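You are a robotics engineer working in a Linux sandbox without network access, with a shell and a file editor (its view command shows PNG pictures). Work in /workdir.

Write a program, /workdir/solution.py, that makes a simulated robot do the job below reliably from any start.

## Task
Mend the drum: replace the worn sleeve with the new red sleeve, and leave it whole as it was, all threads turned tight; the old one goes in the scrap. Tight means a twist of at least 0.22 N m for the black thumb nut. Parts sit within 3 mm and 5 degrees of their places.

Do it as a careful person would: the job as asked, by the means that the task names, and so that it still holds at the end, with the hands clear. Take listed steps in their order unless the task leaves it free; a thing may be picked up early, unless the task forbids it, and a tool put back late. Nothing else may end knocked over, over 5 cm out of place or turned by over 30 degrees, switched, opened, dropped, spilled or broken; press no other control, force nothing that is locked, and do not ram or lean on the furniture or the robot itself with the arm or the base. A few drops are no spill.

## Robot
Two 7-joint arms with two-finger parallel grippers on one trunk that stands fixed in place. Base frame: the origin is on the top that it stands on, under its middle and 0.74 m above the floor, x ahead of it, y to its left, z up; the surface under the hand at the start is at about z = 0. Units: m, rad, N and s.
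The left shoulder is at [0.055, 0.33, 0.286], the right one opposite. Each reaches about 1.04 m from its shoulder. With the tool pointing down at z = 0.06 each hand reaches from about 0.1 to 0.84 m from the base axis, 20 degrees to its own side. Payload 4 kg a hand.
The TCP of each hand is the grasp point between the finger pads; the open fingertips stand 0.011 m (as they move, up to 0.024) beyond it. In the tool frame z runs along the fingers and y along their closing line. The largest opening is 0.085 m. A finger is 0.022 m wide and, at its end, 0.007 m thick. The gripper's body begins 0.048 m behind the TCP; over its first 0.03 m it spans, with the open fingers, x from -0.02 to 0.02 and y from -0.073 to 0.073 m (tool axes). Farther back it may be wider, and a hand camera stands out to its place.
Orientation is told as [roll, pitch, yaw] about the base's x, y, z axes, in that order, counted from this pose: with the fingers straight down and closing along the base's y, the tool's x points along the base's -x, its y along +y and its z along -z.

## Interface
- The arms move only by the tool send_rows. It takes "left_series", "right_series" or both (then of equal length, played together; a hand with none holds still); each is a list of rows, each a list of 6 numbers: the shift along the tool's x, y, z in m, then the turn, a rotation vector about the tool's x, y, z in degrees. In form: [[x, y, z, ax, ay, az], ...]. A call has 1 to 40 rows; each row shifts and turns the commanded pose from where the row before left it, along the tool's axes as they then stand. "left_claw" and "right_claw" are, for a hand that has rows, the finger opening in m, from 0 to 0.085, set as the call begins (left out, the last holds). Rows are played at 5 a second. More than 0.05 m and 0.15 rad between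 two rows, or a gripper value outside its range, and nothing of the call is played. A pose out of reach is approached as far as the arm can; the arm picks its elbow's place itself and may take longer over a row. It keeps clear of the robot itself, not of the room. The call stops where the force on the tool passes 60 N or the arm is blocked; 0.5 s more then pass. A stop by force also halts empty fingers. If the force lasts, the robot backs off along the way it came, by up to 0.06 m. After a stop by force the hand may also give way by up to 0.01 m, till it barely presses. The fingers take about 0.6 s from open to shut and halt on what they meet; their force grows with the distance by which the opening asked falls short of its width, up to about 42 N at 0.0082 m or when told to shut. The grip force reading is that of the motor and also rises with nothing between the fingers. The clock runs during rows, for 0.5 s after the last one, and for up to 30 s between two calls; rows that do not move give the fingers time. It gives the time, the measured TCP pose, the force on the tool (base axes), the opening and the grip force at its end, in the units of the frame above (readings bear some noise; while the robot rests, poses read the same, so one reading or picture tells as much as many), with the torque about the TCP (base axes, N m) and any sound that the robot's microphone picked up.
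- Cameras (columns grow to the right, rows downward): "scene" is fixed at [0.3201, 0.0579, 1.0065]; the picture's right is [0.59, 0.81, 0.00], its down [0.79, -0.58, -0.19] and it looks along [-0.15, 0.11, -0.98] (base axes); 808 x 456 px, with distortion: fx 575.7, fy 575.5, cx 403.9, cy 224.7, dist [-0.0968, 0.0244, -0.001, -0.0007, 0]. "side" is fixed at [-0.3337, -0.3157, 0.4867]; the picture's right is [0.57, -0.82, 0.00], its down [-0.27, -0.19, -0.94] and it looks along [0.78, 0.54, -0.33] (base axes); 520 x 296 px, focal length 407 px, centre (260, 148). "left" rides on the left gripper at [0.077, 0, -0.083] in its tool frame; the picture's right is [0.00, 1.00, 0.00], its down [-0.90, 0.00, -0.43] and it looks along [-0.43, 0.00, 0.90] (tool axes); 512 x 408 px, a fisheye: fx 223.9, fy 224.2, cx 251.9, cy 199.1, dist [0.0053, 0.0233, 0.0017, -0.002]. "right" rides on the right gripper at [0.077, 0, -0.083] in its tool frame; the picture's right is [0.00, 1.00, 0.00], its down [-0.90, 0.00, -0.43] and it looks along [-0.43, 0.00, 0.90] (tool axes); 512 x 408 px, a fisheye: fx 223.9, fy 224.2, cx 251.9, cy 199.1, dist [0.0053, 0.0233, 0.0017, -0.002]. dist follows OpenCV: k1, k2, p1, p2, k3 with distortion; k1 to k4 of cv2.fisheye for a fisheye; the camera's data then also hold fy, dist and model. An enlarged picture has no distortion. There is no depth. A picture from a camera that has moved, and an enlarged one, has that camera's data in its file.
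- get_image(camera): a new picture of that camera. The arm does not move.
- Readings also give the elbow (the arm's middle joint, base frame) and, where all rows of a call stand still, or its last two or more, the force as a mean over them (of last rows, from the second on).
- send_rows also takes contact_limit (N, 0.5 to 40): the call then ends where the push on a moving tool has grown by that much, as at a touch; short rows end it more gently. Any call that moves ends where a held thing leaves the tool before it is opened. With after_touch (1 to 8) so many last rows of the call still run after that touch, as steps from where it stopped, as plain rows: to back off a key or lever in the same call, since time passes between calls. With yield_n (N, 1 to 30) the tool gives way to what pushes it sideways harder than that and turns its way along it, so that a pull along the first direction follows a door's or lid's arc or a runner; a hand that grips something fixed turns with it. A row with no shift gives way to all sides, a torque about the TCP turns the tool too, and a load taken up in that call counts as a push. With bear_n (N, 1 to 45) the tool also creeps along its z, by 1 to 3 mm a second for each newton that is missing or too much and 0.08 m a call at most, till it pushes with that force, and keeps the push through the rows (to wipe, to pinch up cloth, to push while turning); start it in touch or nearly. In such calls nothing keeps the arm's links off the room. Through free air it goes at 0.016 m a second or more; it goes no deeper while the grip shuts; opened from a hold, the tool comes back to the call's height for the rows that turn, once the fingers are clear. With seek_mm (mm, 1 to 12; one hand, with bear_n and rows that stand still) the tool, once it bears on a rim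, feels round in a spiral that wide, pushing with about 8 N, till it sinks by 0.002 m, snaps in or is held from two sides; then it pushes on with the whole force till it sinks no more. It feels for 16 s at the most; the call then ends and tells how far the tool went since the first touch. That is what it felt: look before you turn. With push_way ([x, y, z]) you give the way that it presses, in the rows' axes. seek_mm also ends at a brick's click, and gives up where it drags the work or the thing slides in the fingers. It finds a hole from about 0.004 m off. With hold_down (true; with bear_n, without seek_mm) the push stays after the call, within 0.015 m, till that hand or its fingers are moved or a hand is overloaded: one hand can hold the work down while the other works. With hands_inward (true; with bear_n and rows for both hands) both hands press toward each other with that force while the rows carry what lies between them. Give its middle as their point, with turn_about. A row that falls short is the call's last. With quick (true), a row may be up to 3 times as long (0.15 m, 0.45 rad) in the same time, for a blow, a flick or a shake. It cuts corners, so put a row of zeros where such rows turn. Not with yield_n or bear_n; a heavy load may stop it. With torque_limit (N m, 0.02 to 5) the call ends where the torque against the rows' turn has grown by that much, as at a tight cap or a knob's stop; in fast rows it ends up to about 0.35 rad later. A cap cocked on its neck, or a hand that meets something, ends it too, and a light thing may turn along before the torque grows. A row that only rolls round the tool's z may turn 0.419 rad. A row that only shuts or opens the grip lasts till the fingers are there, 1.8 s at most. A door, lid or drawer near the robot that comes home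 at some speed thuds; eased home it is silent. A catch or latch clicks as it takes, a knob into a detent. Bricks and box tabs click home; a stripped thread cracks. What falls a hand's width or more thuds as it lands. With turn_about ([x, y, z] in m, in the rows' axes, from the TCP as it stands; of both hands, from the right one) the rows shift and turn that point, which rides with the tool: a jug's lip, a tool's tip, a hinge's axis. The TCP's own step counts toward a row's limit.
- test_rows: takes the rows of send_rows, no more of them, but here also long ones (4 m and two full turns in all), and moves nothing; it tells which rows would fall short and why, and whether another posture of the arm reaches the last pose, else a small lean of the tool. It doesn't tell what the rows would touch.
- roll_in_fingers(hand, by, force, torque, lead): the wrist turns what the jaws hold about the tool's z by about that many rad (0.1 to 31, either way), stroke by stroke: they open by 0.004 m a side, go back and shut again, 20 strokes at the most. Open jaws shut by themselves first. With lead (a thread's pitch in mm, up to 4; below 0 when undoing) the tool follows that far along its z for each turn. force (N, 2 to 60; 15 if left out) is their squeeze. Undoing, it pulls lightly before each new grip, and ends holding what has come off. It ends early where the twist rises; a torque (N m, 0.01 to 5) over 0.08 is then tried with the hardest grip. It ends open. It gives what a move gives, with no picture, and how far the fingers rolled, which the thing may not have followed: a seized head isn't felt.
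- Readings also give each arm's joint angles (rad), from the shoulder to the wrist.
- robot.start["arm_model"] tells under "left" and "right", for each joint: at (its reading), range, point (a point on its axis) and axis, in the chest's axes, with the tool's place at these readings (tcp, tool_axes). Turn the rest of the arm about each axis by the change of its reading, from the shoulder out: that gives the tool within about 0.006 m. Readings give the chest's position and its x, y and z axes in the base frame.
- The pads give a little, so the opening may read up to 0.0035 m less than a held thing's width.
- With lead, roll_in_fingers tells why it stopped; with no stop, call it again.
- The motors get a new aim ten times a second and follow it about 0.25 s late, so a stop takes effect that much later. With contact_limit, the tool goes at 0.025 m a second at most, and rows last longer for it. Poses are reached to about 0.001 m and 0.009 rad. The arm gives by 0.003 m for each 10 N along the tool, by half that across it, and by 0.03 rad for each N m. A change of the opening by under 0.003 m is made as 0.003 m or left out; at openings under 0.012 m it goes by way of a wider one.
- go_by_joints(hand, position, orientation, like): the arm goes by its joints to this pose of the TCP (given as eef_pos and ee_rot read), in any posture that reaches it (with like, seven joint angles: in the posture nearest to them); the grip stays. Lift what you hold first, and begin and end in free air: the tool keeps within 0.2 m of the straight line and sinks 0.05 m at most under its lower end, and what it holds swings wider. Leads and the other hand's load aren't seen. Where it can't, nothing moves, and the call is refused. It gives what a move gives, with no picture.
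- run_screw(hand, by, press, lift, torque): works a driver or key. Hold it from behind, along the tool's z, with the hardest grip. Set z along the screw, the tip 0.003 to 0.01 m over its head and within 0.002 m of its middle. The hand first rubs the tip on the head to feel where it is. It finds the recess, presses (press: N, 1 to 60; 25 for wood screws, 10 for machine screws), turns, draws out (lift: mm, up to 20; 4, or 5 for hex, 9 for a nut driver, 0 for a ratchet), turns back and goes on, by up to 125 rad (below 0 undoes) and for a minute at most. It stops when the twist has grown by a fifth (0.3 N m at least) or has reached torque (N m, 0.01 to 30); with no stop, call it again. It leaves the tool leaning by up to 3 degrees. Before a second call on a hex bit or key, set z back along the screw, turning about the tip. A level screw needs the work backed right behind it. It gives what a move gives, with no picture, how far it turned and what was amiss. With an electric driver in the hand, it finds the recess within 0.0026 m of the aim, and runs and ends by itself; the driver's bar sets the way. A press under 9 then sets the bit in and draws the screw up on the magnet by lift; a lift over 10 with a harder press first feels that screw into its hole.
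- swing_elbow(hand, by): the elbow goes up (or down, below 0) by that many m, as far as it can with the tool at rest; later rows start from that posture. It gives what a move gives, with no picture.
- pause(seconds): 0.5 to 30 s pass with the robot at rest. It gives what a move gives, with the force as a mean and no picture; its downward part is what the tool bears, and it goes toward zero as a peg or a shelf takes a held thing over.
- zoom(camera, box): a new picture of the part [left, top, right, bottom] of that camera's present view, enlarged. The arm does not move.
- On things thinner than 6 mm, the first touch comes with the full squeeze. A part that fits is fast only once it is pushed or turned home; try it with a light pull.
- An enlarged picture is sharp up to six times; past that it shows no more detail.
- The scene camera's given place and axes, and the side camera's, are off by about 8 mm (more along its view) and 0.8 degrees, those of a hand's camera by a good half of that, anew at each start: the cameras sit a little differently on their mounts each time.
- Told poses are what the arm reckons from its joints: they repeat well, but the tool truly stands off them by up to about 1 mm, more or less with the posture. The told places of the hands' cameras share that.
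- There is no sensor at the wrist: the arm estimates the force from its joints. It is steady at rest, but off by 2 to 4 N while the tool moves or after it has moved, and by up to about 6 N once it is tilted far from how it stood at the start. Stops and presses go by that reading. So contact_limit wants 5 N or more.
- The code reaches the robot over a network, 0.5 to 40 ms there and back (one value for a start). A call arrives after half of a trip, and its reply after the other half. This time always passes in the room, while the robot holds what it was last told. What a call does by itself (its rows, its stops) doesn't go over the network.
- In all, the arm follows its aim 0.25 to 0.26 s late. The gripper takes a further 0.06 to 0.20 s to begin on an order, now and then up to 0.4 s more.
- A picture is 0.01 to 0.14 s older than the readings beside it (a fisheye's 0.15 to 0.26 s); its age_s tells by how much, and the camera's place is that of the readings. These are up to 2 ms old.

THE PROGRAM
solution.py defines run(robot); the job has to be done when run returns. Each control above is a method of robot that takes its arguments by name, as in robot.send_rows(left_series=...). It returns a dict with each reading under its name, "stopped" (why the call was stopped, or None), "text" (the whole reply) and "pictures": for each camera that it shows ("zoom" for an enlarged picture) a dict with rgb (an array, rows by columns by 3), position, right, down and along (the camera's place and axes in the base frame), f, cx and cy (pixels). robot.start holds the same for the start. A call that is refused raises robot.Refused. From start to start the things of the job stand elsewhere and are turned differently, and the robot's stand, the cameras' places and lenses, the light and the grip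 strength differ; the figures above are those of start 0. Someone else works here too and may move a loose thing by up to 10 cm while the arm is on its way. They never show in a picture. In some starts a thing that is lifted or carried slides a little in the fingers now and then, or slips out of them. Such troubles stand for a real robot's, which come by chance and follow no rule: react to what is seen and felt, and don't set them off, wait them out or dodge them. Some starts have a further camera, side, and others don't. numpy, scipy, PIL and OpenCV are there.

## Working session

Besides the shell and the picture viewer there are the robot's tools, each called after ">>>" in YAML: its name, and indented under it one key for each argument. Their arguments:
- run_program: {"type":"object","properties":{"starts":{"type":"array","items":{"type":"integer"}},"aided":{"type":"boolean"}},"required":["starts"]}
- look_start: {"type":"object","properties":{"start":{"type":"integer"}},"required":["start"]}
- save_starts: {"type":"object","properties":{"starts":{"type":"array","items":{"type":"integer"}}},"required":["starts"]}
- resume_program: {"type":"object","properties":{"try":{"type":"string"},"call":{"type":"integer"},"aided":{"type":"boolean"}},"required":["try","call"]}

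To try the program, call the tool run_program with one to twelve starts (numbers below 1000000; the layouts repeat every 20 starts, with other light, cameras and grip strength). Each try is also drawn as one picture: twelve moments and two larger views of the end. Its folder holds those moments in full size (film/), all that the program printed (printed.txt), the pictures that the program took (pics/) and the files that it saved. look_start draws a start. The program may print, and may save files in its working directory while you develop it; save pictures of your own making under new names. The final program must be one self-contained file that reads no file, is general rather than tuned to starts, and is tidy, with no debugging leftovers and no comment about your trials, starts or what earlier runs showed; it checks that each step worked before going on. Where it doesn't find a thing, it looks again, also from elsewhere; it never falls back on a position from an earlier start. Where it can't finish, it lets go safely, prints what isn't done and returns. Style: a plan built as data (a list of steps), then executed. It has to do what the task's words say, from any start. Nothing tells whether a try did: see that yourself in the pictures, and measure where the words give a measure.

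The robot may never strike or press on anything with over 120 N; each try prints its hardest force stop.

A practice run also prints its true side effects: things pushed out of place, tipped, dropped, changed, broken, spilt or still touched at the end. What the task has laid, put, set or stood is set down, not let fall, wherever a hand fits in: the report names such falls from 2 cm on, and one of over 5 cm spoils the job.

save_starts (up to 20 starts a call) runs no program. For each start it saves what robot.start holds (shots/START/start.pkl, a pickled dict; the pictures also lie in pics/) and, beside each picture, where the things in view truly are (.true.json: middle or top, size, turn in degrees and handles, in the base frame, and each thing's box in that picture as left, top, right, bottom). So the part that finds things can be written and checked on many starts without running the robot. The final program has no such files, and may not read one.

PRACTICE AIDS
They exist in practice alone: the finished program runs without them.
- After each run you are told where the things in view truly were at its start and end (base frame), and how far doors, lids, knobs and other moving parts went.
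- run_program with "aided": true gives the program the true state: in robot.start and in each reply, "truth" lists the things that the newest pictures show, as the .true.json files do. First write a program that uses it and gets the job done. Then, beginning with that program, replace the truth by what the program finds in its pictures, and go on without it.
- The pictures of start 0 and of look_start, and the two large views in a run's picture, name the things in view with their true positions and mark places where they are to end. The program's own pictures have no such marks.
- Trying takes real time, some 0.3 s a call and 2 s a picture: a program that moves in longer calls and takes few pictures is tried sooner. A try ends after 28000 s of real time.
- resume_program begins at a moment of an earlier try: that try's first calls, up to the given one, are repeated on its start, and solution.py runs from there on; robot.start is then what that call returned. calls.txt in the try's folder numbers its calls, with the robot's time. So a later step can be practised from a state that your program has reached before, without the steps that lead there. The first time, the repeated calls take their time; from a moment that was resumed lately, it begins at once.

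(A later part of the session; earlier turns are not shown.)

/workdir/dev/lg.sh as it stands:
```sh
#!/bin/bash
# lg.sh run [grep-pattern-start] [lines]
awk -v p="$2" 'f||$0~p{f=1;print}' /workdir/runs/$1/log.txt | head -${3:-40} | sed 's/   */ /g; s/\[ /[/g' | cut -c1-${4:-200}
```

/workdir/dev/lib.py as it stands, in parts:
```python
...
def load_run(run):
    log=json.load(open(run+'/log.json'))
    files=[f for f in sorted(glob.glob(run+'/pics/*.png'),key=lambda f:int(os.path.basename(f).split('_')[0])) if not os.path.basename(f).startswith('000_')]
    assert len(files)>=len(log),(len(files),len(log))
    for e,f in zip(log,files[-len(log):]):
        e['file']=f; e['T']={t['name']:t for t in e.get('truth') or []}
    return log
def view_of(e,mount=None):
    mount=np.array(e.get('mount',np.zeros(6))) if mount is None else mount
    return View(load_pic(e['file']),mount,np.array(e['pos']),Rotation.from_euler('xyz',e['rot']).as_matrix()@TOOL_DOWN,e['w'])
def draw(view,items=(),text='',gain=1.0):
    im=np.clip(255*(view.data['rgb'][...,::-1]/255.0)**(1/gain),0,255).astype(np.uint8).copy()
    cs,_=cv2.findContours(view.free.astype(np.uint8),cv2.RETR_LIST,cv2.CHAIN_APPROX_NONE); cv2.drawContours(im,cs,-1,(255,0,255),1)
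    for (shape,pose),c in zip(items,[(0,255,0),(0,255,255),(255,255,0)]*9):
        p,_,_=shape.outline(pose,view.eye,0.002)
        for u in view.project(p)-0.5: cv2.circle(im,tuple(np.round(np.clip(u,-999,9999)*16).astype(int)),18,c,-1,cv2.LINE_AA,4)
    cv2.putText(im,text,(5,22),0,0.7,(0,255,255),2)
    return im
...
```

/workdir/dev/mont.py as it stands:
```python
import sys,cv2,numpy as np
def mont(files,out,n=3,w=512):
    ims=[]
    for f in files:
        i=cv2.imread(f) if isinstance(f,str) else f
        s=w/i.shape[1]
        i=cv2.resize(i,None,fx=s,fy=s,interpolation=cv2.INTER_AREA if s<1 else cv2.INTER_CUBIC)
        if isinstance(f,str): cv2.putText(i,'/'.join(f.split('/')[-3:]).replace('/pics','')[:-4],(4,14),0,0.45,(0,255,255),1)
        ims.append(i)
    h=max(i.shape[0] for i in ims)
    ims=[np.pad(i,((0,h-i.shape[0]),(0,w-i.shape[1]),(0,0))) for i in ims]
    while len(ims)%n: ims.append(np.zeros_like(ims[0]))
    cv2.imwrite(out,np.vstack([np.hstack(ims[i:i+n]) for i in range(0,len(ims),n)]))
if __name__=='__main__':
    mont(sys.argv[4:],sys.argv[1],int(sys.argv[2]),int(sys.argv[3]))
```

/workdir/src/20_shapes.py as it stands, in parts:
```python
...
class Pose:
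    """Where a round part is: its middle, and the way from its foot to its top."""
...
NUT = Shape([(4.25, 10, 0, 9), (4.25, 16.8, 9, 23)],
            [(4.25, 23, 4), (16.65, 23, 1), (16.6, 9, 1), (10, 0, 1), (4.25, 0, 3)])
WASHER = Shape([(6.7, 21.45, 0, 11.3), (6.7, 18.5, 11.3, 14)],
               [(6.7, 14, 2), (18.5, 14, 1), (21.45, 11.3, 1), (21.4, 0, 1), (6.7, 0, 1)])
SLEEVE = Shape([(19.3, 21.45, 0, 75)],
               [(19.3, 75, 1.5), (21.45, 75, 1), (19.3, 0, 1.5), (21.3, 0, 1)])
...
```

```bash
cd /workdir && sed -n 331,620p src/80_job.py; cat src/90_plan.py; cat dev/debug.py dev/drop.py
```

```text
        self.hold = hold_of(fit.pose, hand.tcp, hand.tool)
        return self.track()

    def lift(self):
        """Draw the held part straight up until it would pass over the stud."""
        hand, shape = self.hand, self.held.shape
        for _ in range(4):
            missing = CARRY_HEIGHT - shape.foot(self.track())
            if missing < 8 * MM:
                hand.raise_elbow()
                return
            if flat_distance(self.held.pose.middle, self.drum) > 0.03:
                hand.go(hand.tcp + missing * Z, step=0.012)
            elif hand.feel(hand.tcp + missing * Z, force=15):
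                self.release()
                raise Trouble("the part does not come off")
            self.gauge()
        raise Trouble("the part keeps sliding down in the fingers")

    def release(self):
        part, self.held = self.held, None
        self.hand.grip(opening_for(part or self.nut))

    # ---- setting down

    def aimed(self, place, foot):
        """Where the TCP has to go for the held part to be over the place with its foot at that height."""
        pose = self.track()
        return self.hand.tcp + at_height(place - pose.middle, foot - self.held.shape.foot(pose))

    def level(self, axis, place, foot, tolerance):
        """Measure the held part, then turn it to the axis and bring it over the place."""
        hand, pose = self.hand, self.gauge()
        if angle_between(pose.axis, axis) > tolerance / 0.035:
            correction = turn(swing(pose.axis, axis))
            middle = at_height(place, foot + self.held.shape.depth(axis))
            hand.feel(middle + correction @ (hand.tcp - pose.middle), correction @ hand.aim, force=10)
        for _ in range(3):
            if flat_distance(self.aimed(place, foot), hand.tcp) > tolerance:
                hand.feel(self.aimed(place, foot), force=10)

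    def choose_landing(self, where):
        hand, part = self.hand, self.held
        places = self.destinations(part, where)
        options = landings(part, self.hold, self.room(part, places[0]), places, TILTS[where])
        options.sort(key=lambda option: option.cost + 0.02 * np.linalg.norm(option.tool - hand.tool))
        for option in thinned(options):
            if hand.reaches([(at_height(option.tcp, height), option.tool) for height in (option.clear, option.tcp[2])]):
                return option
        return None

    def carry(self, where):
        """Take the held part over its destination; the pose it is to have there, or None if out of reach."""
        self.lift()
        for _ in range(3):
            landing = self.choose_landing(where)
            if landing is None:
                return None
            self.travel(at_height(landing.tcp, landing.clear), landing.tool)
            self.gauge()
            if where == ON_DRUM or self.still_there(where, at_height(landing.pose.middle, 0)):
                return landing.pose
        raise Trouble(f"the place {where} keeps changing")

    def still_there(self, where, place):
        """Whether the tray, or bare bench, is still below the hand; if not, look for it anew."""
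        view = self.wide_view()
        if where == IN_TRAY:
            if self.tray.agrees(view, self.survey.neutral):
                return True
        else:
            ground = offsets((X, 0.03, CELL), (Y, 0.03, CELL)) + place
            colours = view.colours(ground[view.sees(ground)])
            if len(colours) and np.std(tints(colours), 1).max() < 0.06:
                return True
        self.look_around()
        return False

    def slide_on(self):
        """Lower the held part over the shaft until it rests on its seat."""
        hand, part = self.hand, self.held
        for nudge in NUDGES:
            place, above = self.drum + nudge, part.entry + 6 * MM
            hand.feel(self.aimed(place, above))
            self.level(Z, place, above, 0.5 * MM)
            for foot in np.r_[np.arange(part.entry - 0.012, part.seat + 4 * MM, -0.02), part.seat + 2 * MM]:
                if hand.feel(self.aimed(place, foot), step=3 * MM):
                    break
            else:
                hand.feel(self.aimed(place, part.seat - 3 * MM), step=1.5 * MM, force=6)
            if part.shape.foot(self.gauge()) < part.seat + SEAT_TOLERANCE:
                return
        raise Trouble(f"the {part.name} does not go on")

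    def lower(self, goal):
        """Lower the held part to its goal pose until it, or the fingers beside it, touch down."""
        hand, part = self.hand, self.held
        axis, place, floor = goal.axis, goal.middle, part.shape.foot(goal)
        if hand.feel(self.aimed(place, floor + 0.04), force=10):
            raise Trouble("something is in the way below the hand")
        self.level(axis, place, floor + 0.03, 1.5 * MM)
        for _ in range(3):
            hand.feel(self.aimed(place, floor + 6 * MM))
            hand.feel(self.aimed(place, floor - 3 * MM), step=1.5 * MM, force=6)
            gap = part.shape.foot(self.gauge()) - floor
            fingers_down = hand.tcp[2] - finger_depth(hand.tool, hand.opening) < floor + 3 * MM
            if gap < (12 * MM if fingers_down else 3 * MM):
                part.pose = Pose(at_height(part.pose.middle, floor + part.shape.depth(axis)), axis)
                return
        raise Trouble(f"the {part.name} does not come down")

    def set_down(self, where):
        """Set the held part down, on the bench if it can't be done as asked; True if it is as asked."""
        part, goal = self.held, self.carry(where)
        if goal is None and where != ON_BENCH:
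            self.set_down(ON_BENCH)
            return False
        if goal is None:
            raise Trouble(f"there is no way to set the {part.name} down")
        self.slide_on() if where == ON_DRUM else self.lower(goal)
        self.release()
        self.hand.go(self.hand.tcp + 0.045 * Z, step=0.01)
        if not self.glance(part):
            raise Trouble(f"the {part.name} has not stayed where it was put")
        return self.rests(part, where)

    def rests(self, part, where):
        """Whether the part, as last seen, is where the plan wants it."""
        if part.pose is None or part is self.held:
            return False
        foot = part.shape.foot(part.pose)
        if where == ON_DRUM:
            return self.on_drum(part) and foot < part.seat + SEAT_TOLERANCE
        if where == IN_TRAY:
            return self.tray.beyond(part.shape.skin(part.pose)).max() < 0 and foot < TRAY_FLOOR + 4 * MM
        return foot < 4 * MM

    def put(self, name, where):
        """Move a part; one that has fallen over is first stood up on the bench."""
        part = self.parts[name]
        for _ in range(4):
            goal = where
            if self.held is not part:
                self.find(name)
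                if where == ON_DRUM and part.pose.tilt > 0.5:
                    goal = ON_BENCH
                if part is self.nut and self.on_drum(part):
                    self.unscrew()
                else:
                    self.grasp(part, goal)
            if self.set_down(goal) and goal == where:
                return
        raise Trouble(f"the {name} has not come to rest {where}")

    # ---- the thread

    def nut_grip(self, foot):
        """Where the TCP goes to turn the nut when its foot is at this height."""
        foot = np.clip(foot, NUT_SEAT, THREAD_START)
        return grip_place(self.nut, NUT.standing(self.drum, foot), TOOL_DOWN)

    def stroke_start(self, way):
        """The hand's axes for beginning the stroke round the nut that has most room; way 1 is tightening."""
        room, tcp = self.room(self.nut, self.drum), self.nut_grip(NUT_SEAT)
        rolls = way * np.linspace(2.3, -2.3, 24)
        tools = [stance(easy_yaw(tcp, TOOL_DOWN) + roll) for roll in rolls]
        costs = [room.crowding(tcp, tool) + 0.01 * roll ** 2 for tool, roll in zip(tools, rolls)]
        stroke = np.ones(round(STROKE / abs(rolls[1] - rolls[0])) + 1)
        return tools[int(np.argmin(np.convolve(costs, stroke, "valid")))]

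    def reach_for_nut(self, way):
        """Put the open fingers round the nut on its stud; the height of its foot."""
        self.straddle(self.nut, self.stroke_start(way), CARRY_HEIGHT + 0.025)
        return np.clip(NUT.foot(self.nut.pose), NUT_SEAT, THREAD_START)

    def turn_nut(self, foot, goal, claw):
        """Turn the nut by as many strokes as lie between two heights of its foot."""
        hand, way = self.hand, 1 if goal < foot else -1
        tool = self.stroke_start(way)
        for _ in range(int(abs(goal - foot) / STROKE_LEAD) + 1):
            tcp = self.nut_grip(foot)
            foot -= way * STROKE_LEAD
            hand.go(tcp, tool)
            hand.grip(claw)
            hand.spin(way * STROKE, tcp[2] - self.nut_grip(foot)[2])
            hand.grip(2 * NUT.radius + 0.012)
            hand.go(hand.tcp, tool)
            self.nut.pose = NUT.standing(self.drum, np.clip(foot, NUT_SEAT, THREAD_START))

    def unscrew(self):
        """Undo the nut until a light pull lifts it, and take it off."""
        hand, nut = self.hand, self.nut
        if not self.on_drum(nut):
            return
        for _ in range(3):
            self.turn_nut(self.reach_for_nut(-1), THREAD_START + 1 * MM, HARDEST_GRIP)
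            hand.grip(HARDEST_GRIP)
            hold = hold_of(nut.pose, hand.tcp, hand.tool)
            if not hand.feel(hand.tcp + 8 * MM * Z, step=1 * MM, force=10):
                self.held, self.hold = nut, hold
                self.gauge()
                self.lift()
                return
            self.release()
        raise Trouble("the nut does not come off its thread")

    def run_down(self):
        """Screw the nut down its stud with a mild grip, which slips once the nut meets the washer."""
        if not self.rests(self.nut, ON_DRUM):
            self.put("nut", ON_DRUM)
        foot = self.reach_for_nut(1)
        for _ in range(2):
            self.turn_nut(foot, NUT_SEAT - 2 * MM, MILD_GRIP)
            foot = self.reach_for_nut(1)
            if foot < NUT_SEAT + SEAT_TOLERANCE:
                return
        self.unscrew()
        raise Trouble("the nut does not run down its thread")

    def tighten(self):
        """Turn the nut on in small steps with the hardest grip, and measure the torque as a mean over several."""
        hand, step, felt, torque = self.hand, np.radians(2), [], 0.0
        if np.linalg.norm(hand.tcp - self.nut_grip(NUT_SEAT)) > 6 * MM:
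            self.run_down()
        idle = np.mean([hand.spin(step) for _ in range(10)])
        hand.grip(HARDEST_GRIP)
        while len(felt) < 40 and torque < TIGHTEST:
            felt.append(hand.spin(step) - idle)
            torque = sum(felt[-8:]) / 8
        self.release()
        self.rise()
        if torque < TIGHT_ENOUGH:
            raise Trouble(f"the nut took only {torque:.2f} N m")
        print(f"The nut is tightened to about {torque:.2f} N m.")

    # ---- ending

    def check_scrap(self):
        """See that the worn sleeve is still in the tray, and put it back if it is not."""
        if self.held is None and self.worn.pose is not None:
            self.look_around()
            place, self.worn.pose = self.worn.pose.middle, None
            fit = self.examine(self.worn, place)
            self.worn.pose = fit and fit.pose
        if self.held is None:
            self.find(self.worn.name)
        if not self.rests(self.worn, IN_TRAY):
            self.put(self.worn.name, IN_TRAY)

    def recover(self, trouble):
        """Take note of what a step that went wrong has left behind."""
        if isinstance(trouble, Missing):
            self.failed_searches += 1
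        if isinstance(trouble, Slipped) and self.held:
            self.held.pose = None
            self.release()
        elif self.held is None and self.hand.squeeze > 5:
            self.release()

    def withdraw(self):
        self.travel(*STATIONS[1])

    def give_up(self):
        if self.held:
            self.set_down(ON_BENCH)
        self.withdraw()


def resting_axes(shape):
    """The ways in which the part's axis can stand when the part lies on a flat top."""
    if shape is SLEEVE:
        return [Z] + [heading(yaw) for yaw in YAWS[:12]]
    tilts = [RIGHT_ANGLE, 0.93] if shape is NUT else [RIGHT_ANGLE]
    return [Z, -Z] + [np.sin(tilt) * heading(yaw) + np.cos(tilt) * Z for tilt in tilts for yaw in YAWS]


# ---------------------------------------------------------------- the plan

PLAN = [
    ("fold the left arm away", Job.park_left_arm),
    ("find the drum", Job.find_drum),
    ("find the red sleeve", Job.find, "red sleeve"),
    ("undo the nut", Job.unscrew),
    ("set the nut aside", Job.put, "nut", ON_BENCH),
    ("set the washer aside", Job.put, "washer", ON_BENCH),
    ("put the worn sleeve in the scrap", Job.put, "worn sleeve", IN_TRAY),
    ("slide the red sleeve on", Job.put, "red sleeve", ON_DRUM),
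    ("put the washer back", Job.put, "washer", ON_DRUM),
    ("put the nut on its stud", Job.put, "nut", ON_DRUM),
    ("screw the nut down", Job.run_down),
    ("tighten the nut", Job.tighten),
    ("check the scrap", Job.check_scrap),
    ("take the hand away", Job.withdraw),
]
TRIES = 6


def perform(job, title, action, *arguments):
    """Try a step until it has worked; False if it never does."""
    for _ in range(TRIES):
        try:
            action(job, *arguments)
            return True
        except (Trouble, job.robot.Refused) as trouble:
            print(f"{title}: {trouble}")
            job.recover(trouble)
    return False


def run(robot):
    job = Job(robot)
    for index, step in enumerate(PLAN):
        if not perform(job, *step):
            perform(job, "let go safely", Job.give_up)
            print("Not done: " + "; ".join(title for title, *_ in PLAN[index:]))
            return
    print("The drum has its new sleeve, and the worn one is in the scrap.")


# ======== practice only
import json as _json, time as _time, traceback as _tb
_LOG=[]; _OUT=None; _T={}; _NOW=[0.0]; _JOB=[None]
_NAMES={'nut':'black thumb nut','washer':'clamp washer','worn sleeve':'worn sleeve','red sleeve':'red sleeve'}
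np.set_printoptions(precision=1,suppress=True,linewidth=200)
def _say(*a):
    print('%6.1f'%_NOW[0],*a,file=_OUT); _OUT.flush()
class _Spy:
    def __init__(s,robot): s.r=robot; s.start=robot.start; s.Refused=robot.Refused; s.n=0
    def __getattr__(s,name):
        def f(**k):
            s.n+=1
            try: r=getattr(s.r,name)(**k)
            except s.r.Refused as e:
                _say('   REFUSED',name,e); raise
            if r.get('time') is not None: _NOW[0]=r['time']
            for t in r.get('truth') or []: _T[t['name']]=t
            if name in('zoom','get_image'):
                h=_JOB[0].hand
                _LOG.append(dict(tag=_tb.extract_stack()[-3].name,call=s.n,pos=h.tcp.tolist(),rot=Rotation.from_matrix(h.tool@TOOL_DOWN.T).as_euler('xyz').tolist(),w=h.opening,mount=h.mount.tolist(),truth=r.get('truth')))
            elif name=='test_rows':
                if 'every row' not in r['text']: _say('   test_rows',r['text'][:260].replace('\n',' '))
            else:
                o={a:b for a,b in k.items() if a not in('right_series','hand','like','position','orientation')}
                ex=[l for l in r['text'].split('\n') if any(w in l for w in('reach','sound','heard','rolled','strokes','thud','crack','click'))]
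                _say('   #%d'%s.n,name[:4],len(k.get('right_series',[])),'pos',np.array(r['right_eef_pos'])*1e3,'F',np.array(r['right_force']),'Tz',r['right_ft_torque'][2],'w %.1f g %.0f'%(r['right_grip_width']*1e3,r['right_grasp_force']),'el %.2f %.2f %.2f'%tuple(r['right_elbow']),*['%s=%.3g'%(a[-5:],b) for a,b in o.items()],('TOUCH' if ' asked' in (r['stopped'] or '') else (r['stopped'] or '')[:110]),*ex)
            return r
        return f
def _wrap(name):
    f=getattr(Job,name)
    def g(self,*a,**k):
        r=f(self,*a,**k)
        if name=='gauge':
            p=self.held; t=_T.get(_NAMES[p.name])
            _say(' gauge',p.name,'pic',len(_LOG),'q %.2f'%_Q[0],'hold',self.hold.middle*1e3,'tilt %.1f'%np.degrees(np.arctan2(self.hold.axis[0],-self.hold.axis[2])),'world',p.pose.middle*1e3,'foot %.1f'%(p.shape.foot(p.pose)*1e3),*(['true',np.array(t['centre'])*1e3,t['tilt']] if t else []))
            _LOG[-1].update(part=p.name,middle=p.pose.middle.tolist(),axis=p.pose.axis.tolist())
        elif name in('glance','examine'):
            p=a[0]; t=_T.get(_NAMES[p.name]); pose=p.pose if name=='glance' else r and r.pose
            _say(' '+name,p.name,'pic',len(_LOG),'q %.2f'%_Q[0],*(['world',pose.middle*1e3,'tilt %.1f'%np.degrees(pose.tilt)] if pose else ['NONE']),*(['true',np.array(t['centre'])*1e3,t['tilt']] if t else []),*([a[1]*1e3] if name=='examine' else []))
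            if pose: _LOG[-1].update(part=p.name,middle=pose.middle.tolist(),axis=pose.axis.tolist())
        elif name=='choose_grip':
            tl,y=tilt_and_yaw(r.tool,easy_yaw(r.tcp,r.tool)); _say(' grip',a[0].name,'cost %.2f yaw %.2f lean %.0f'%(r.cost,y,np.degrees(np.arcsin(r.tool[2,0]))))
        elif name=='choose_landing' and r:
            o=r; tl,y=tilt_and_yaw(o.tool,easy_yaw(o.tcp,o.tool)); _say(' landing cost %.2f yaw %.2f lean %.0f'%(o.cost,y,np.degrees(np.arcsin(o.tool[2,0]))),r.pose.middle*1e3,'tilt %.0f'%np.degrees(r.pose.tilt))
        elif name=='find_drum': _say(' drum',self.drum*1e3,'mount',self.hand.mount*1e3,'tray',self.tray.middle*1e3)
        elif name=='still_there': _say(' still_there',a[0],r)
        elif name=='believable': _Q[0]=a[1].quality
        return r
    setattr(Job,name,g)
_Q=[0]
for _n in('gauge','glance','examine','choose_grip','choose_landing','find_drum','still_there','believable'): _wrap(_n)
_hold_of=hold_of; _FITS=[]
_align=align
def align(*a,**k):
    r=_align(*a,**k); _FITS.append(r); del _FITS[:-30]; return r
def hold_of(pose,*a):
    for f in _FITS:
        if f.pose is pose: _Q[0]=f.quality
    return _hold_of(pose,*a)
PLAN=[(s[0],getattr(Job,s[1].__name__))+s[2:] for s in PLAN]
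_perform=perform
def perform(job,title,*a):
    _JOB[0]=job; _say('==',title); return _perform(job,title,*a)
_recover=Job.recover
def _rec(self,trouble):
    _say('!! TROUBLE',type(trouble).__name__,trouble); _recover(self,trouble)
Job.recover=_rec
_run=run
def run(robot):
    global _OUT
    _OUT=open('log.txt','w')
    try: _run(_Spy(robot))
    finally:
        _json.dump(_LOG,open('log.json','w')); print('t',_NOW[0],'pics',len(_LOG))


# ======== practice only: drop parts on purpose, to try the recovery
_DROP={'rng':None,'due':None}
_perform2=perform
def perform(job,title,*a):
    if _DROP['rng'] is None: _DROP['rng']=np.random.default_rng(int(job.robot.start['pictures']['right']['rgb'].sum())+_SEED)
    rng=_DROP['rng']; _DROP['due']=None
    if any(w in title for w in _STEPS) and rng.random()<_CHANCE: _DROP['due']=rng.uniform(0.03,0.42)
    return _perform2(job,title,*a)
_send=Hand.send
def _dsend(self,rows,**o):
    job=_JOB[0]
    if job.held is not None and _DROP['due'] is not None and 'right_claw' not in o:
        way=np.cumsum(np.linalg.norm(np.array(rows)[:,:3],axis=1))
        if way[-1]>_DROP['due'] and way[-1]>0.02:
            k=int(np.searchsorted(way,_DROP['due']))+1; rng=_DROP['rng']; _DROP['due']=None
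            _send(self,rows[:k],**o); self.aim=self.tool; pose=job.track()
            foot=job.held.shape.foot(pose); near=flat_distance(pose.middle,job.drum)<0.02
            if foot>(0.135 if near else 0.03):
                t=rng.normal(0,4,2).clip(-5.5,5.5); _send(self,2*[[0,0,0,t[0],t[1],0]]); self.aim=self.tool
            _say('## DROP',job.held.name,pose.middle*1e3)
            _send(self,3*STILL,right_claw=0.07); self.aim=self.tool
            raise Slipped('dropped for practice')
        _DROP['due']-=way[-1]
    return _send(self,rows,**o)
Hand.send=_dsend
```

```bash
cd /workdir && for s in 18; do echo "=== $s"; grep -v " send \| swin " runs/022_start$s/log.txt | sed 's/   */ /g; s/\[ /[/g' | cut -c1-190 | sed -n 1,120p; done
```

```text
=== 18
 0.0 == fold the left arm away
 4.8 #2 go_b 0 pos [279.9 -170.1 339.5] F [-1.2 0.2 -0.3] Tz -0.01 w 85.1 g 0 el 0.03 -0.36 0.70 
 8.6 #3 go_b 0 pos [279.9 -170. 339.5] F [-1.3 0.2 -0.3] Tz -0.03 w 85.1 g 0 el 0.03 -0.36 0.70 
 8.6 == find the drum
 40.1 drum [275.4 110.6 0. ] mount [-0. 4.5 2.7 -6.7 5.3 -5. ] tray [205. 260. 0.]
 40.1 == find the red sleeve
 66.6 examine red sleeve pic 22 q 0.83 world [232.8 14.1 37.6] tilt 0.3 true [232. 14. 38.] 0 [235. 20. 0.]
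 66.6 == undo the nut
 75.4 glance nut pic 23 q 0.84 world [275.6 110.5 125.7] tilt 0.1 true [275. 110. 125.] 0
 314.7 gauge nut pic 24 q 0.88 hold [0.1 -0.6 15.2] tilt 0.1 world [275.9 111. 140.8] foot 129.3 true [276. 110. 141.] 0
 317.4 gauge nut pic 25 q 0.90 hold [0.6 -0.5 15.3] tilt -0.0 world [275.8 110.9 176.9] foot 165.4 true [275. 111. 177.] 0
 317.4 == set the nut aside
 317.4 landing cost 0.00 yaw -2.62 lean -0 [145. 110. 11.5] tilt 0
 320.2 gauge nut pic 26 q 0.83 hold [1.1 -0.3 14.9] tilt 0.4 world [145.5 104.9 176.6] foot 165.0 true [145. 104. 176.] 0
 320.2 still_there on the bench True
 322.3 ## DROP nut [145.6 104.9 166.8]
 323.8 !! TROUBLE Slipped dropped for practice
 353.9 examine nut pic 36 q 0.67 world [-18.7 100.1 11.6] tilt 179.5 true [-20. 100. 12.] 180 [-10. 100. 0.]
 353.9 grip nut cost 3.10 yaw 0.52 lean 52
 367.2 glance nut pic 37 q 0.71 world [-19.5 100.4 11.7] tilt 179.6 true [-20. 100. 12.] 180
 374.2 gauge nut pic 38 q 0.72 hold [-3.7 0.2 14.6] tilt -128.4 world [-19.6 100.7 11.9] foot 0.3 true [-20. 100. 12.] 180
 378.1 gauge nut pic 39 q 0.71 hold [-3.7 0. 14.8] tilt -128.8 world [-20.4 99.9 176.9] foot 165.2 true [-21. 100. 177.] 180
 378.1 landing cost 12.92 yaw -0.53 lean -39 [145. 110. 16.8] tilt 90
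 384.1 gauge nut pic 40 q 0.82 hold [-4.1 0.6 15.4] tilt -128.4 world [145.3 110.6 182.1] foot 165.3 true [145. 110. 182.] 89
 384.1 still_there on the bench True
 390.4 gauge nut pic 42 q 0.81 hold [-3.9 0.9 15.3] tilt -128.2 world [146.2 110.4 55.7] foot 38.8 true [145. 110. 56.] 89
 395.2 gauge nut pic 43 q 0.81 hold [-3.9 0.9 14.9] tilt -128.2 world [144.2 110.4 17. ] foot 0.1 true [144. 110. 17.] 89
 399.6 glance nut pic 44 q 0.78 world [144.4 108.9 16.9] tilt 90.0 true [143. 109. 17.] 90
 399.6 == set the washer aside
 402.5 grip washer cost 0.00 yaw -2.09 lean 0
 409.7 glance washer pic 45 q 0.74 world [275.5 110.7 107.6] tilt 0.2 true [275. 110. 107.] 0
 416.7 gauge washer pic 46 q 0.77 hold [0.3 0.1 16.6] tilt 0.1 world [276.1 110.5 107.7] foot 100.7 true [275. 110. 107.] 0
 420.5 gauge washer pic 47 q 0.80 hold [0.4 -0.2 16.5] tilt 0.4 world [276.2 111. 170.9] foot 163.8 true [275. 110. 170.] 0
 420.5 landing cost 0.31 yaw -3.14 lean 0 [85. 175. 7.] tilt 0
 423.2 ## DROP washer [188.1 139.9 173.1]
 424.7 !! TROUBLE Slipped dropped for practice
 453.6 examine washer pic 56 q 0.78 world [212.6 169.4 7.2] tilt 179.3 true [212. 170. 7.] 180 [210. 165. 0.]
 453.6 grip washer cost 3.31 yaw -0.26 lean -38
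 465.0 glance washer pic 57 q 0.89 world [211.9 170.6 7.5] tilt 179.5 true [212. 170. 7.] 180
 476.2 gauge washer pic 58 q 0.83 hold [6.3 -0.5 21.8] tilt 142.2 world [213.4 169.7 7.2] foot 0.0 true [213. 169. 7.] 180
 480.1 gauge washer pic 59 q 0.79 hold [5.5 -1. 23.4] tilt 142.2 world [215.5 168.9 169.9] foot 162.6 true [214. 169. 170.] 179
 480.1 landing cost 15.38 yaw -1.06 lean 52 [85. 175. 21.4] tilt 90
 495.9 gauge washer pic 60 q 0.77 hold [5.8 -1.1 23.7] tilt 142.1 world [83.3 175.9 186.2] foot 164.8 true [83. 175. 187.] 90
 530.2 still_there on the bench False
 530.2 landing cost 14.56 yaw 0.25 lean 52 [100. 185. 21.4] tilt 90
 536.3 !! TROUBLE Slipped the washer is not in the fingers
 564.2 examine washer pic 76 q 0.56 world [57.4 148.3 25.7] tilt 88.0 true [-159. 406. -733.] 180 [70. 160. 0.]
 573.7 examine washer pic 79 q 0.57 world [57.7 147.2 25.6] tilt 89.1 true [-159. 406. -733.] 180 [30. 175. 0.]
 581.9 examine washer pic 82 q 0.60 world [276.4 111.8 103.3] tilt 14.2 true [-159. 406. -733.] 180 [275.4 110.6 0. ]
 592.8 examine washer pic 85 q 0.54 world [104.1 193.2 25.7] tilt 93.6 true [-159. 406. -733.] 180 [90. 195. 0.]
 602.3 examine washer pic 88 q 0.53 world [86.3 252.4 21.6] tilt 92.0 true [-159. 406. -733.] 180 [70. 230. 0.]
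 611.8 examine washer pic 91 q 0.36 NONE true [-159. 406. -733.] 180 [30. 215. 0.]
 621.3 examine washer pic 94 q 0.54 world [53.4 269.3 21.7] tilt 87.5 true [-159. 406. -733.] 180 [35. 255. 0.]
 629.7 examine washer pic 97 q 0.55 world [12.9 170. 25.7] tilt 87.5 true [-159. 406. -733.] 180 [-5. 195. 0.]
 629.7 grip washer cost 0.09 yaw -2.19 lean 12
 635.4 glance washer pic 98 q 0.61 world [277.6 113.4 103.3] tilt 14.2 true [-159. 406. -733.] 180
 642.6 gauge washer pic 99 q 0.66 hold [-8.4 0. 25.4] tilt 4.5 world [274.4 109.7 90.3] foot 80.6 true [-159. 406. -733.] 180
 647.2 gauge washer pic 100 q 0.64 hold [-8.4 0. 24.9] tilt 5.1 world [273.5 109.2 176.1] foot 166.6 true [-159. 406. -733.] 180
 647.2 landing cost 0.02 yaw -2.09 lean 5 [215. 230. 7.] tilt 0
 648.9 !! TROUBLE Slipped stopped in row 4 (right hand): the held thing left the tool; the commanded pose is now the measured one
 677.6 examine washer pic 109 q 0.55 world [57.9 146.8 25.6] tilt 88.5 true [-159. 406. -733.] 180 [70. 160. 0.]
 687.0 examine washer pic 112 q 0.58 world [57.2 147.2 25.8] tilt 87.2 true [-159. 406. -733.] 180 [30. 175. 0.]
 695.2 examine washer pic 115 q 0.51 world [269.2 129.9 132.6] tilt 19.9 true [-159. 406. -733.] 180 [275.4 110.6 0. ]
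 706.1 examine washer pic 118 q 0.51 world [110.5 206.8 25.5] tilt 90.7 true [-159. 406. -733.] 180 [90. 195. 0.]
 715.6 examine washer pic 121 q 0.52 world [85.9 252.9 21.6] tilt 92.4 true [-159. 406. -733.] 180 [70. 230. 0.]
 725.1 examine washer pic 124 q 0.33 NONE true [-159. 406. -733.] 180 [30. 215. 0.]
 734.6 examine washer pic 127 q 0.58 world [40.3 276.2 21.6] tilt 91.6 true [-159. 406. -733.] 180 [35. 255. 0.]
 744.1 examine washer pic 130 q 0.51 world [110.7 206.4 25.5] tilt 90.0 true [-159. 406. -733.] 180 [110. 230. 0.]
 744.1 grip washer cost 1.47 yaw -2.06 lean 0
 755.5 glance washer pic 131 q 0.44 NONE true [-159. 406. -733.] 180
 755.5 !! TROUBLE Trouble the washer is no longer where it was
 784.7 examine washer pic 140 q 0.56 world [57.2 147.6 25.6] tilt 89.0 true [-159. 406. -733.] 180 [70. 160. 0.]
 794.2 examine washer pic 143 q 0.57 world [57.4 146.9 25.7] tilt 88.1 true [-159. 406. -733.] 180 [30. 175. 0.]
 802.3 examine washer pic 146 q 0.50 world [269.3 130.1 132.4] tilt 20.2 true [-159. 406. -733.] 180 [275.4 110.6 0. ]
 813.2 examine washer pic 149 q 0.56 world [110.6 205.7 25.7] tilt 93.6 true [-159. 406. -733.] 180 [90. 195. 0.]
 822.8 examine washer pic 152 q 0.53 world [86.5 251.9 21.6] tilt 91.6 true [-159. 406. -733.] 180 [70. 230. 0.]
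 832.3 examine washer pic 155 q 0.34 NONE true [-159. 406. -733.] 180 [30. 215. 0.]
 841.8 examine washer pic 158 q 0.56 world [52.2 270.1 21.6] tilt 91.6 true [-159. 406. -733.] 180 [35. 255. 0.]
 851.3 examine washer pic 161 q 0.52 world [110.3 206. 25.5] tilt 90.4 true [-159. 406. -733.] 180 [110. 230. 0.]
 851.3 grip washer cost 6.91 yaw -0.48 lean 52
 860.9 glance washer pic 162 q 0.61 world [106.7 198.3 25.7] tilt 93.7 true [-159. 406. -733.] 180
 880.1 !! TROUBLE Trouble something is in the way of the fingers at the washer
 880.1 grip washer cost 7.19 yaw -0.49 lean 52
 890.6 glance washer pic 169 q 0.56 world [109. 203.6 25.6] tilt 93.8 true [-159. 406. -733.] 180
 909.9 !! TROUBLE Trouble something is in the way of the fingers at the washer
 909.9 == let go safely
```

```bash
cd /workdir && cat dev/lib.py; cat dev/t_change.py; cat dev/ed.py; ls runs/022_start18 runs/022_start18/film
```

```text
import glob, json, os, sys, time
for _f in sorted(glob.glob('/workdir/src/*.py')): exec(compile(open(_f).read(),_f,'exec'))
sys.path.insert(0,'/workdir/dev')
from mont import mont
def load_pic(f):
    d=json.load(open(f[:-4]+'.json'))
    d={k:(np.array(v) if isinstance(v,list) else v) for k,v in d.items()}
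    d['rgb']=cv2.imread(f)[...,::-1].copy(); return d
def load_run(run):
    log=json.load(open(run+'/log.json'))
    files=[f for f in sorted(glob.glob(run+'/pics/*.png'),key=lambda f:int(os.path.basename(f).split('_')[0])) if not os.path.basename(f).startswith('000_')]
    assert len(files)>=len(log),(len(files),len(log))
    for e,f in zip(log,files[-len(log):]):
        e['file']=f; e['T']={t['name']:t for t in e.get('truth') or []}
    return log
def view_of(e,mount=None):
    mount=np.array(e.get('mount',np.zeros(6))) if mount is None else mount
    return View(load_pic(e['file']),mount,np.array(e['pos']),Rotation.from_euler('xyz',e['rot']).as_matrix()@TOOL_DOWN,e['w'])
def draw(view,items=(),text='',gain=1.0):
    im=np.clip(255*(view.data['rgb'][...,::-1]/255.0)**(1/gain),0,255).astype(np.uint8).copy()
    cs,_=cv2.findContours(view.free.astype(np.uint8),cv2.RETR_LIST,cv2.CHAIN_APPROX_NONE); cv2.drawContours(im,cs,-1,(255,0,255),1)
    for (shape,pose),c in zip(items,[(0,255,0),(0,255,255),(255,255,0)]*9):
        p,_,_=shape.outline(pose,view.eye,0.002)
        for u in view.project(p)-0.5: cv2.circle(im,tuple(np.round(np.clip(u,-999,9999)*16).astype(int)),18,c,-1,cv2.LINE_AA,4)
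    cv2.putText(im,text,(5,22),0,0.7,(0,255,255),2)
    return im
np.set_printoptions(precision=2,suppress=True,linewidth=170)
import sys; sys.path.insert(0,'/workdir/dev')
from lib import *
run,a=sys.argv[1],int(sys.argv[2])
log=load_run('/workdir/runs/'+run)
ref=Survey([view_of(e) for e in log[13:19]]); s=Survey([view_of(e) for e in log[a:a+6]])
print([e['tag'] for e in log[a-1:a+7]])
pl=s.changed_places(ref); print(np.array(pl)[:,:2]*1e3)
ims=[]
for v in s.views:
    im=draw(v)
    for k,p in enumerate(pl): cv2.putText(im,str(k),tuple(v.project(p+0.012*Z).astype(int)),0,0.4,(0,255,0),1)
    ims.append(im)
mont(ims,'/workdir/pics/m.png',3,512)
def sub(f,a,b,n=1):
    p='/workdir/src/'+f; s=open(p).read(); assert a in s,(f,a); open(p,'w').write(s.replace(a,b) if n==0 else s.replace(a,b,n))
def between(f,a,b,new):
    p='/workdir/src/'+f; s=open(p).read(); i=s.index(a); j=s.index(b,i) if b else len(s); open(p,'w').write(s[:i]+new+s[j:])
runs/022_start18:
calls.txt
film
film.png
log.json
log.txt
pics
printed.txt
solution.py

runs/022_start18/film:
00_0s.png
01_43s.png
02_67s.png
03_106s.png
04_155s.png
05_228s.png
06_294s.png
07_411s.png
08_568s.png
09_741s.png
10_823s.png
11_914s.png
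```

```bash
cd /workdir && dev/lg.sh 022_start18 "^ 480.1" 45 200
```

```text
 480.1 #232 send 16 pos [206.1 172.7 191.6] F [-0.1 3. -3. ] Tz -0.28 w 44.5 g 37 el 0.01 -0.05 0.59 
 480.1 gauge washer pic 59 q 0.79 hold [5.5 -1. 23.4] tilt 142.2 world [215.5 168.9 169.9] foot 162.6 true [214. 169. 170.] 179
 480.1 landing cost 15.38 yaw -1.06 lean 52 [85. 175. 21.4] tilt 90
 483.0 #235 send 10 pos [144.7 164.3 194.8] F [0.6 -0.8 -4.4] Tz 0.13 w 44.5 g 37 el 0.10 -0.19 0.68 
 485.5 #236 send 10 pos [95.4 157. 196.3] F [-0.7 -0.1 -3.5] Tz 0.03 w 44.5 g 37 el 0.36 -0.26 0.57 
 490.4 #237 swin 0 pos [95.3 157.1 196.3] F [-0.7 0.2 -3.6] Tz 0.06 w 44.5 g 36 el 0.36 -0.26 0.57 by=0.1 right hand out of reach, approached as far as the arm can: row 1
 495.9 #238 swin 0 pos [95.4 157.1 196.3] F [-0.8 0.2 -3.6] Tz 0.06 w 44.5 g 36 el 0.36 -0.26 0.57 by=0.1 right hand out of reach, approached as far as the arm can: row 1
 495.9 gauge washer pic 60 q 0.77 hold [5.8 -1.1 23.7] tilt 142.1 world [83.3 175.9 186.2] foot 164.8 true [83. 175. 187.] 90
 501.6 #241 swin 0 pos [95.3 157.1 196.3] F [-0.7 0.2 -3.6] Tz 0.08 w 44.5 g 37 el 0.36 -0.26 0.57 by=0.1 right hand out of reach, approached as far as the arm can: row 1
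 507.0 #242 swin 0 pos [95.4 157.1 196.3] F [-0.8 0.2 -3.6] Tz 0.07 w 44.5 g 37 el 0.36 -0.26 0.57 by=0.1 right hand out of reach, approached as far as the arm can: row 1
 509.9 #243 send 12 pos [200.6 -30.3 278.6] F [-0.2 -0.9 -4.6] Tz 0.12 w 44.5 g 37 el 0.07 -0.34 0.71 
 512.6 #244 send 11 pos [278.7 -169.9 341.1] F [-2. 0.4 -3.8] Tz -0.01 w 44.5 g 36 el 0.01 -0.33 0.70 
 515.7 #246 send 13 pos [211.7 20.3 338.6] F [-0.2 -0.3 -2.4] Tz 0.07 w 44.5 g 37 el 0.18 -0.29 0.69 
 516.9 #247 swin 0 pos [211.6 20.2 338.7] F [-0.7 0.3 -2.1] Tz 0.14 w 44.5 g 36 el 0.15 -0.28 0.69 by=0.1 right hand out of reach, approached as far as the arm can: row 1
 519.6 #249 send 11 pos [210.7 190.3 338.5] F [-1.6 -1. -4. ] Tz 0.14 w 44.5 g 37 el 0.21 -0.12 0.62 
 521.2 #250 swin 0 pos [210.5 190.4 338.7] F [-1.3 0.1 -3.2] Tz 0.13 w 44.5 g 37 el 0.17 -0.12 0.63 by=0.1 right hand out of reach, approached as far as the arm can: row 1
 524.5 #252 send 14 pos [249.7 190.4 340.1] F [-0.8 2.5 -2.8] Tz -0.11 w 44.5 g 37 el 0.15 -0.10 0.63 
 527.2 #254 send 11 pos [349.1 49.9 340.6] F [-1.1 0.5 -3.8] Tz 0.07 w 44.5 g 37 el 0.16 -0.20 0.67 
 530.2 #256 send 12 pos [220. -79.1 340.5] F [-0.5 0.5 -4. ] Tz 0.16 w 44.5 g 36 el 0.06 -0.34 0.71 
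 530.2 still_there on the bench False
 530.2 landing cost 14.56 yaw 0.25 lean 52 [100. 185. 21.4] tilt 90
 533.6 #259 send 12 pos [163.6 74.8 257.2] F [-3.1 -1. -3. ] Tz 0.26 w 44.5 g 36 el 0.20 -0.15 0.64 
 536.3 #260 send 11 pos [122.3 191.1 196.1] F [-1.8 -0.7 -1.1] Tz 0.31 w 34.7 g 0 el 0.28 -0.04 0.49 heard: thud
 536.3 !! TROUBLE Slipped the washer is not in the fingers
 538.2 #261 send 5 pos [122.3 191. 196. ] F [-1.9 -0.7 -1. ] Tz 0.31 w 66.8 g 0 el 0.28 -0.04 0.49 _claw=0.0669 heard: thud, thud
 540.5 #262 send 8 pos [212.1 -15.3 278.9] F [-0.7 -1.1 -1. ] Tz 0.14 w 66.8 g 0 el 0.18 -0.24 0.68 
 542.6 #263 send 8 pos [279.1 -169.3 341.4] F [-1.7 0.1 -1.5] Tz -0.1 w 66.8 g 0 el 0.03 -0.35 0.70 
 544.9 #265 send 9 pos [210.1 19.6 339.2] F [-1.2 -0.2 -0.2] Tz 0.04 w 66.8 g 0 el 0.12 -0.28 0.70 
 547.0 #267 send 8 pos [210.9 190. 339.1] F [-0.9 -0.8 0.2] Tz 0.04 w 66.8 g 0 el 0.18 -0.12 0.63 
 550.4 #269 send 14 pos [250.2 190.6 340.7] F [-0.4 0. -0.3] Tz -0.02 w 66.8 g 0 el 0.16 -0.11 0.63 
 552.5 #271 send 8 pos [349.3 48.8 340.3] F [-1.4 0.6 -0.9] Tz -0.03 w 66.8 g 0 el 0.18 -0.21 0.67 
 554.8 #273 send 9 pos [219.6 -79.4 341.2] F [-0.4 0.1 0.3] Tz 0.09 w 66.8 g 0 el 0.06 -0.34 0.71 
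 558.8 #275 send 14 pos [211.8 190.2 337.7] F [-3.2 -0.2 -0.8] Tz 0.13 w 66.8 g 0 el 0.17 -0.12 0.63 
 560.9 #277 send 8 pos [209.1 19.7 340.1] F [-0.7 1.1 0.6] Tz 0.03 w 66.8 g 0 el 0.12 -0.28 0.70 
 564.2 #279 send 14 pos [251. 190.6 339.8] F [-1.4 -2.2 0.8] Tz 0.09 w 66.8 g 0 el 0.16 -0.11 0.63 
 564.2 examine washer pic 76 q 0.56 world [57.4 148.3 25.7] tilt 88.0 true [-159. 406. -733.] 180 [70. 160. 0.]
 568.3 #281 send 14 pos [211. 190.3 338.6] F [-1.5 -0.7 -1. ] Tz 0.09 w 66.8 g 0 el 0.18 -0.12 0.63 
 570.4 #283 send 8 pos [209.9 19.2 339.8] F [-0.1 1.5 -0.5] Tz 0.05 w 66.8 g 0 el 0.13 -0.28 0.70 
 573.7 #285 send 14 pos [250.3 190.9 340.2] F [-0.4 -1. 0. ] Tz 0.05 w 66.8 g 0 el 0.17 -0.11 0.63 
 573.7 examine washer pic 79 q 0.57 world [57.7 147.2 25.6] tilt 89.1 true [-159. 406. -733.] 180 [30. 175. 0.]
 576.6 #287 send 8 pos [349.3 47.7 341.3] F [-1.7 0.5 1. ] Tz -0.05 w 66.8 g 0 el 0.18 -0.21 0.67 
 578.9 #289 send 9 pos [218.4 -78.8 341. ] F [0.7 -0.3 0.5] Tz 0.02 w 66.8 g 0 el 0.06 -0.34 0.71 
 581.9 #291 send 12 pos [251.2 190.6 339.4] F [-0.6 -0.6 0.9] Tz 0.16 w 66.8 g 0 el 0.17 -0.11 0.63 
 581.9 examine washer pic 82 q 0.60 world [276.4 111.8 103.3] tilt 14.2 true [-159. 406. -733.] 180 [275.4 110.6 0. ]
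 586.1 #293 send 14 pos [211.6 190.9 339.7] F [-1.2 0. -0.6] Tz 0.1 w 66.8 g 0 el 0.19 -0.12 0.63 
```

View /workdir/runs/022_start18/film.png

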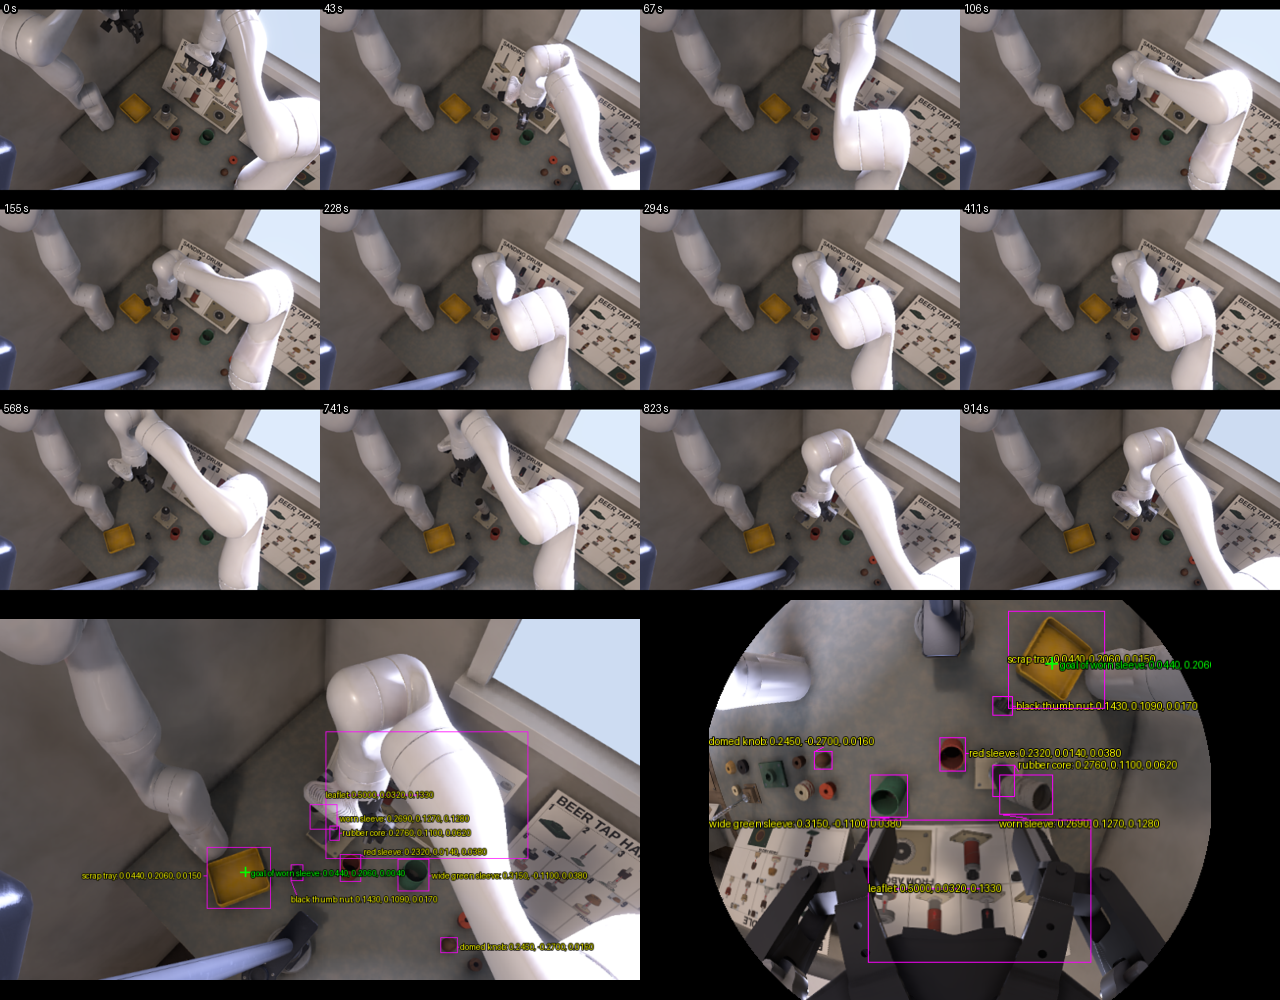

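```bash
cd /workdir && dev/lg.sh 022_start18 "^ 453.6" 22 200; cat > dev/show.py <<'E'
import sys; sys.path.insert(0,'/workdir/dev')
from lib import *
run=sys.argv[1]; idx=[int(a) for a in sys.argv[2:]]
log=load_run('/workdir/runs/'+run)
SH={'nut':NUT,'washer':WASHER,'worn sleeve':SLEEVE,'red sleeve':SLEEVE}
ims=[]
for i in idx:
    e=log[i-1]; v=view_of(e)
    items=[(SH[e['part']],Pose(np.array(e['middle']),np.array(e['axis'])))] if 'part' in e else []
    ims.append(draw(v,items,'%d %s'%(i,e['tag']),1.4))
    t=e['T'].get('scrap tray'); print(i,e['tag'],'tray',t and t['centre'])
mont(ims,'/workdir/pics/m.png',3,460)
E
python dev/show.py 022_start18 49 50 57 58 59 61 63 64 70
```

```text
 453.6 #220 send 8 pos [348.9 49.2 341. ] F [-2. 0.5 1.4] Tz 0.05 w 66.8 g 0 el 0.13 -0.17 0.67 
 453.6 examine washer pic 56 q 0.78 world [212.6 169.4 7.2] tilt 179.3 true [212. 170. 7.] 180 [210. 165. 0.]
 453.6 grip washer cost 3.31 yaw -0.26 lean -38
 457.2 #223 send 9 pos [263.5 122.5 250.7] F [-1.8 1. 0.2] Tz -0.04 w 66.8 g 0 el 0.07 -0.12 0.65 
 459.3 #224 send 8 pos [206.1 171.7 190.1] F [-0.9 2.3 1.8] Tz 0.01 w 66.8 g 0 el 0.01 -0.05 0.59 
 465.0 #225 send 26 pos [205.5 171.2 70.8] F [0.5 1.5 1.1] Tz 0.18 w 66.8 g 0 el 0.00 0.00 0.54 limit=10 _claw=0.0669 
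 465.0 glance washer pic 57 q 0.89 world [211.9 170.6 7.5] tilt 179.5 true [212. 170. 7.] 180
 466.7 #227 send 5 pos [205.3 172.5 56.2] F [0.3 2.5 1. ] Tz -0.06 w 66.8 g 0 el -0.00 0.01 0.53 limit=7 
 468.8 #228 send 8 pos [205.3 172.3 25.9] F [0.5 2.1 3.2] Tz -0.05 w 66.8 g 0 el -0.01 0.02 0.51 limit=7 
 469.9 #229 send 3 pos [205.4 172.3 27.1] F [0.2 1.9 2.8] Tz -0.2 w 66.8 g 0 el -0.01 0.02 0.51 
 476.2 #230 send 5 pos [205.4 172.5 28.2] F [0.4 2.7 5.3] Tz -0.42 w 44.8 g 39 el -0.01 0.02 0.51 _claw=0.035 
 476.2 gauge washer pic 58 q 0.83 hold [6.3 -0.5 21.8] tilt 142.2 world [213.4 169.7 7.2] foot 0.0 true [213. 169. 7.] 180
 480.1 #232 send 16 pos [206.1 172.7 191.6] F [-0.1 3. -3. ] Tz -0.28 w 44.5 g 37 el 0.01 -0.05 0.59 
 480.1 gauge washer pic 59 q 0.79 hold [5.5 -1. 23.4] tilt 142.2 world [215.5 168.9 169.9] foot 162.6 true [214. 169. 170.] 179
 480.1 landing cost 15.38 yaw -1.06 lean 52 [85. 175. 21.4] tilt 90
 483.0 #235 send 10 pos [144.7 164.3 194.8] F [0.6 -0.8 -4.4] Tz 0.13 w 44.5 g 37 el 0.10 -0.19 0.68 
 485.5 #236 send 10 pos [95.4 157. 196.3] F [-0.7 -0.1 -3.5] Tz 0.03 w 44.5 g 37 el 0.36 -0.26 0.57 
 490.4 #237 swin 0 pos [95.3 157.1 196.3] F [-0.7 0.2 -3.6] Tz 0.06 w 44.5 g 36 el 0.36 -0.26 0.57 by=0.1 right hand out of reach, approached as far as the arm can: row 1
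 495.9 #238 swin 0 pos [95.4 157.1 196.3] F [-0.8 0.2 -3.6] Tz 0.06 w 44.5 g 36 el 0.36 -0.26 0.57 by=0.1 right hand out of reach, approached as far as the arm can: row 1
 495.9 gauge washer pic 60 q 0.77 hold [5.8 -1.1 23.7] tilt 142.1 world [83.3 175.9 186.2] foot 164.8 true [83. 175. 187.] 90
 501.6 #241 swin 0 pos [95.3 157.1 196.3] F [-0.7 0.2 -3.6] Tz 0.08 w 44.5 g 37 el 0.36 -0.26 0.57 by=0.1 right hand out of reach, approached as far as the arm can: row 1
 507.0 #242 swin 0 pos [95.4 157.1 196.3] F [-0.8 0.2 -3.6] Tz 0.07 w 44.5 g 37 el 0.36 -0.26 0.57 by=0.1 right hand out of reach, approached as far as the arm can: row 1
49 wide_view tray [0.21, 0.26, 0.015]
50 wide_view tray [0.21, 0.26, 0.015]
57 glance tray [0.21, 0.26, 0.015]
58 gauge tray [0.223, 0.255, 0.015]
59 gauge tray [0.224, 0.255, 0.178]
61 wide_view tray [0.162, 0.21, 0.199]
63 wide_view tray [0.201, 0.104, 0.329]
64 wide_view tray [0.2, 0.274, 0.329]
70 wide_view tray [0.044, 0.206, 0.015]
```

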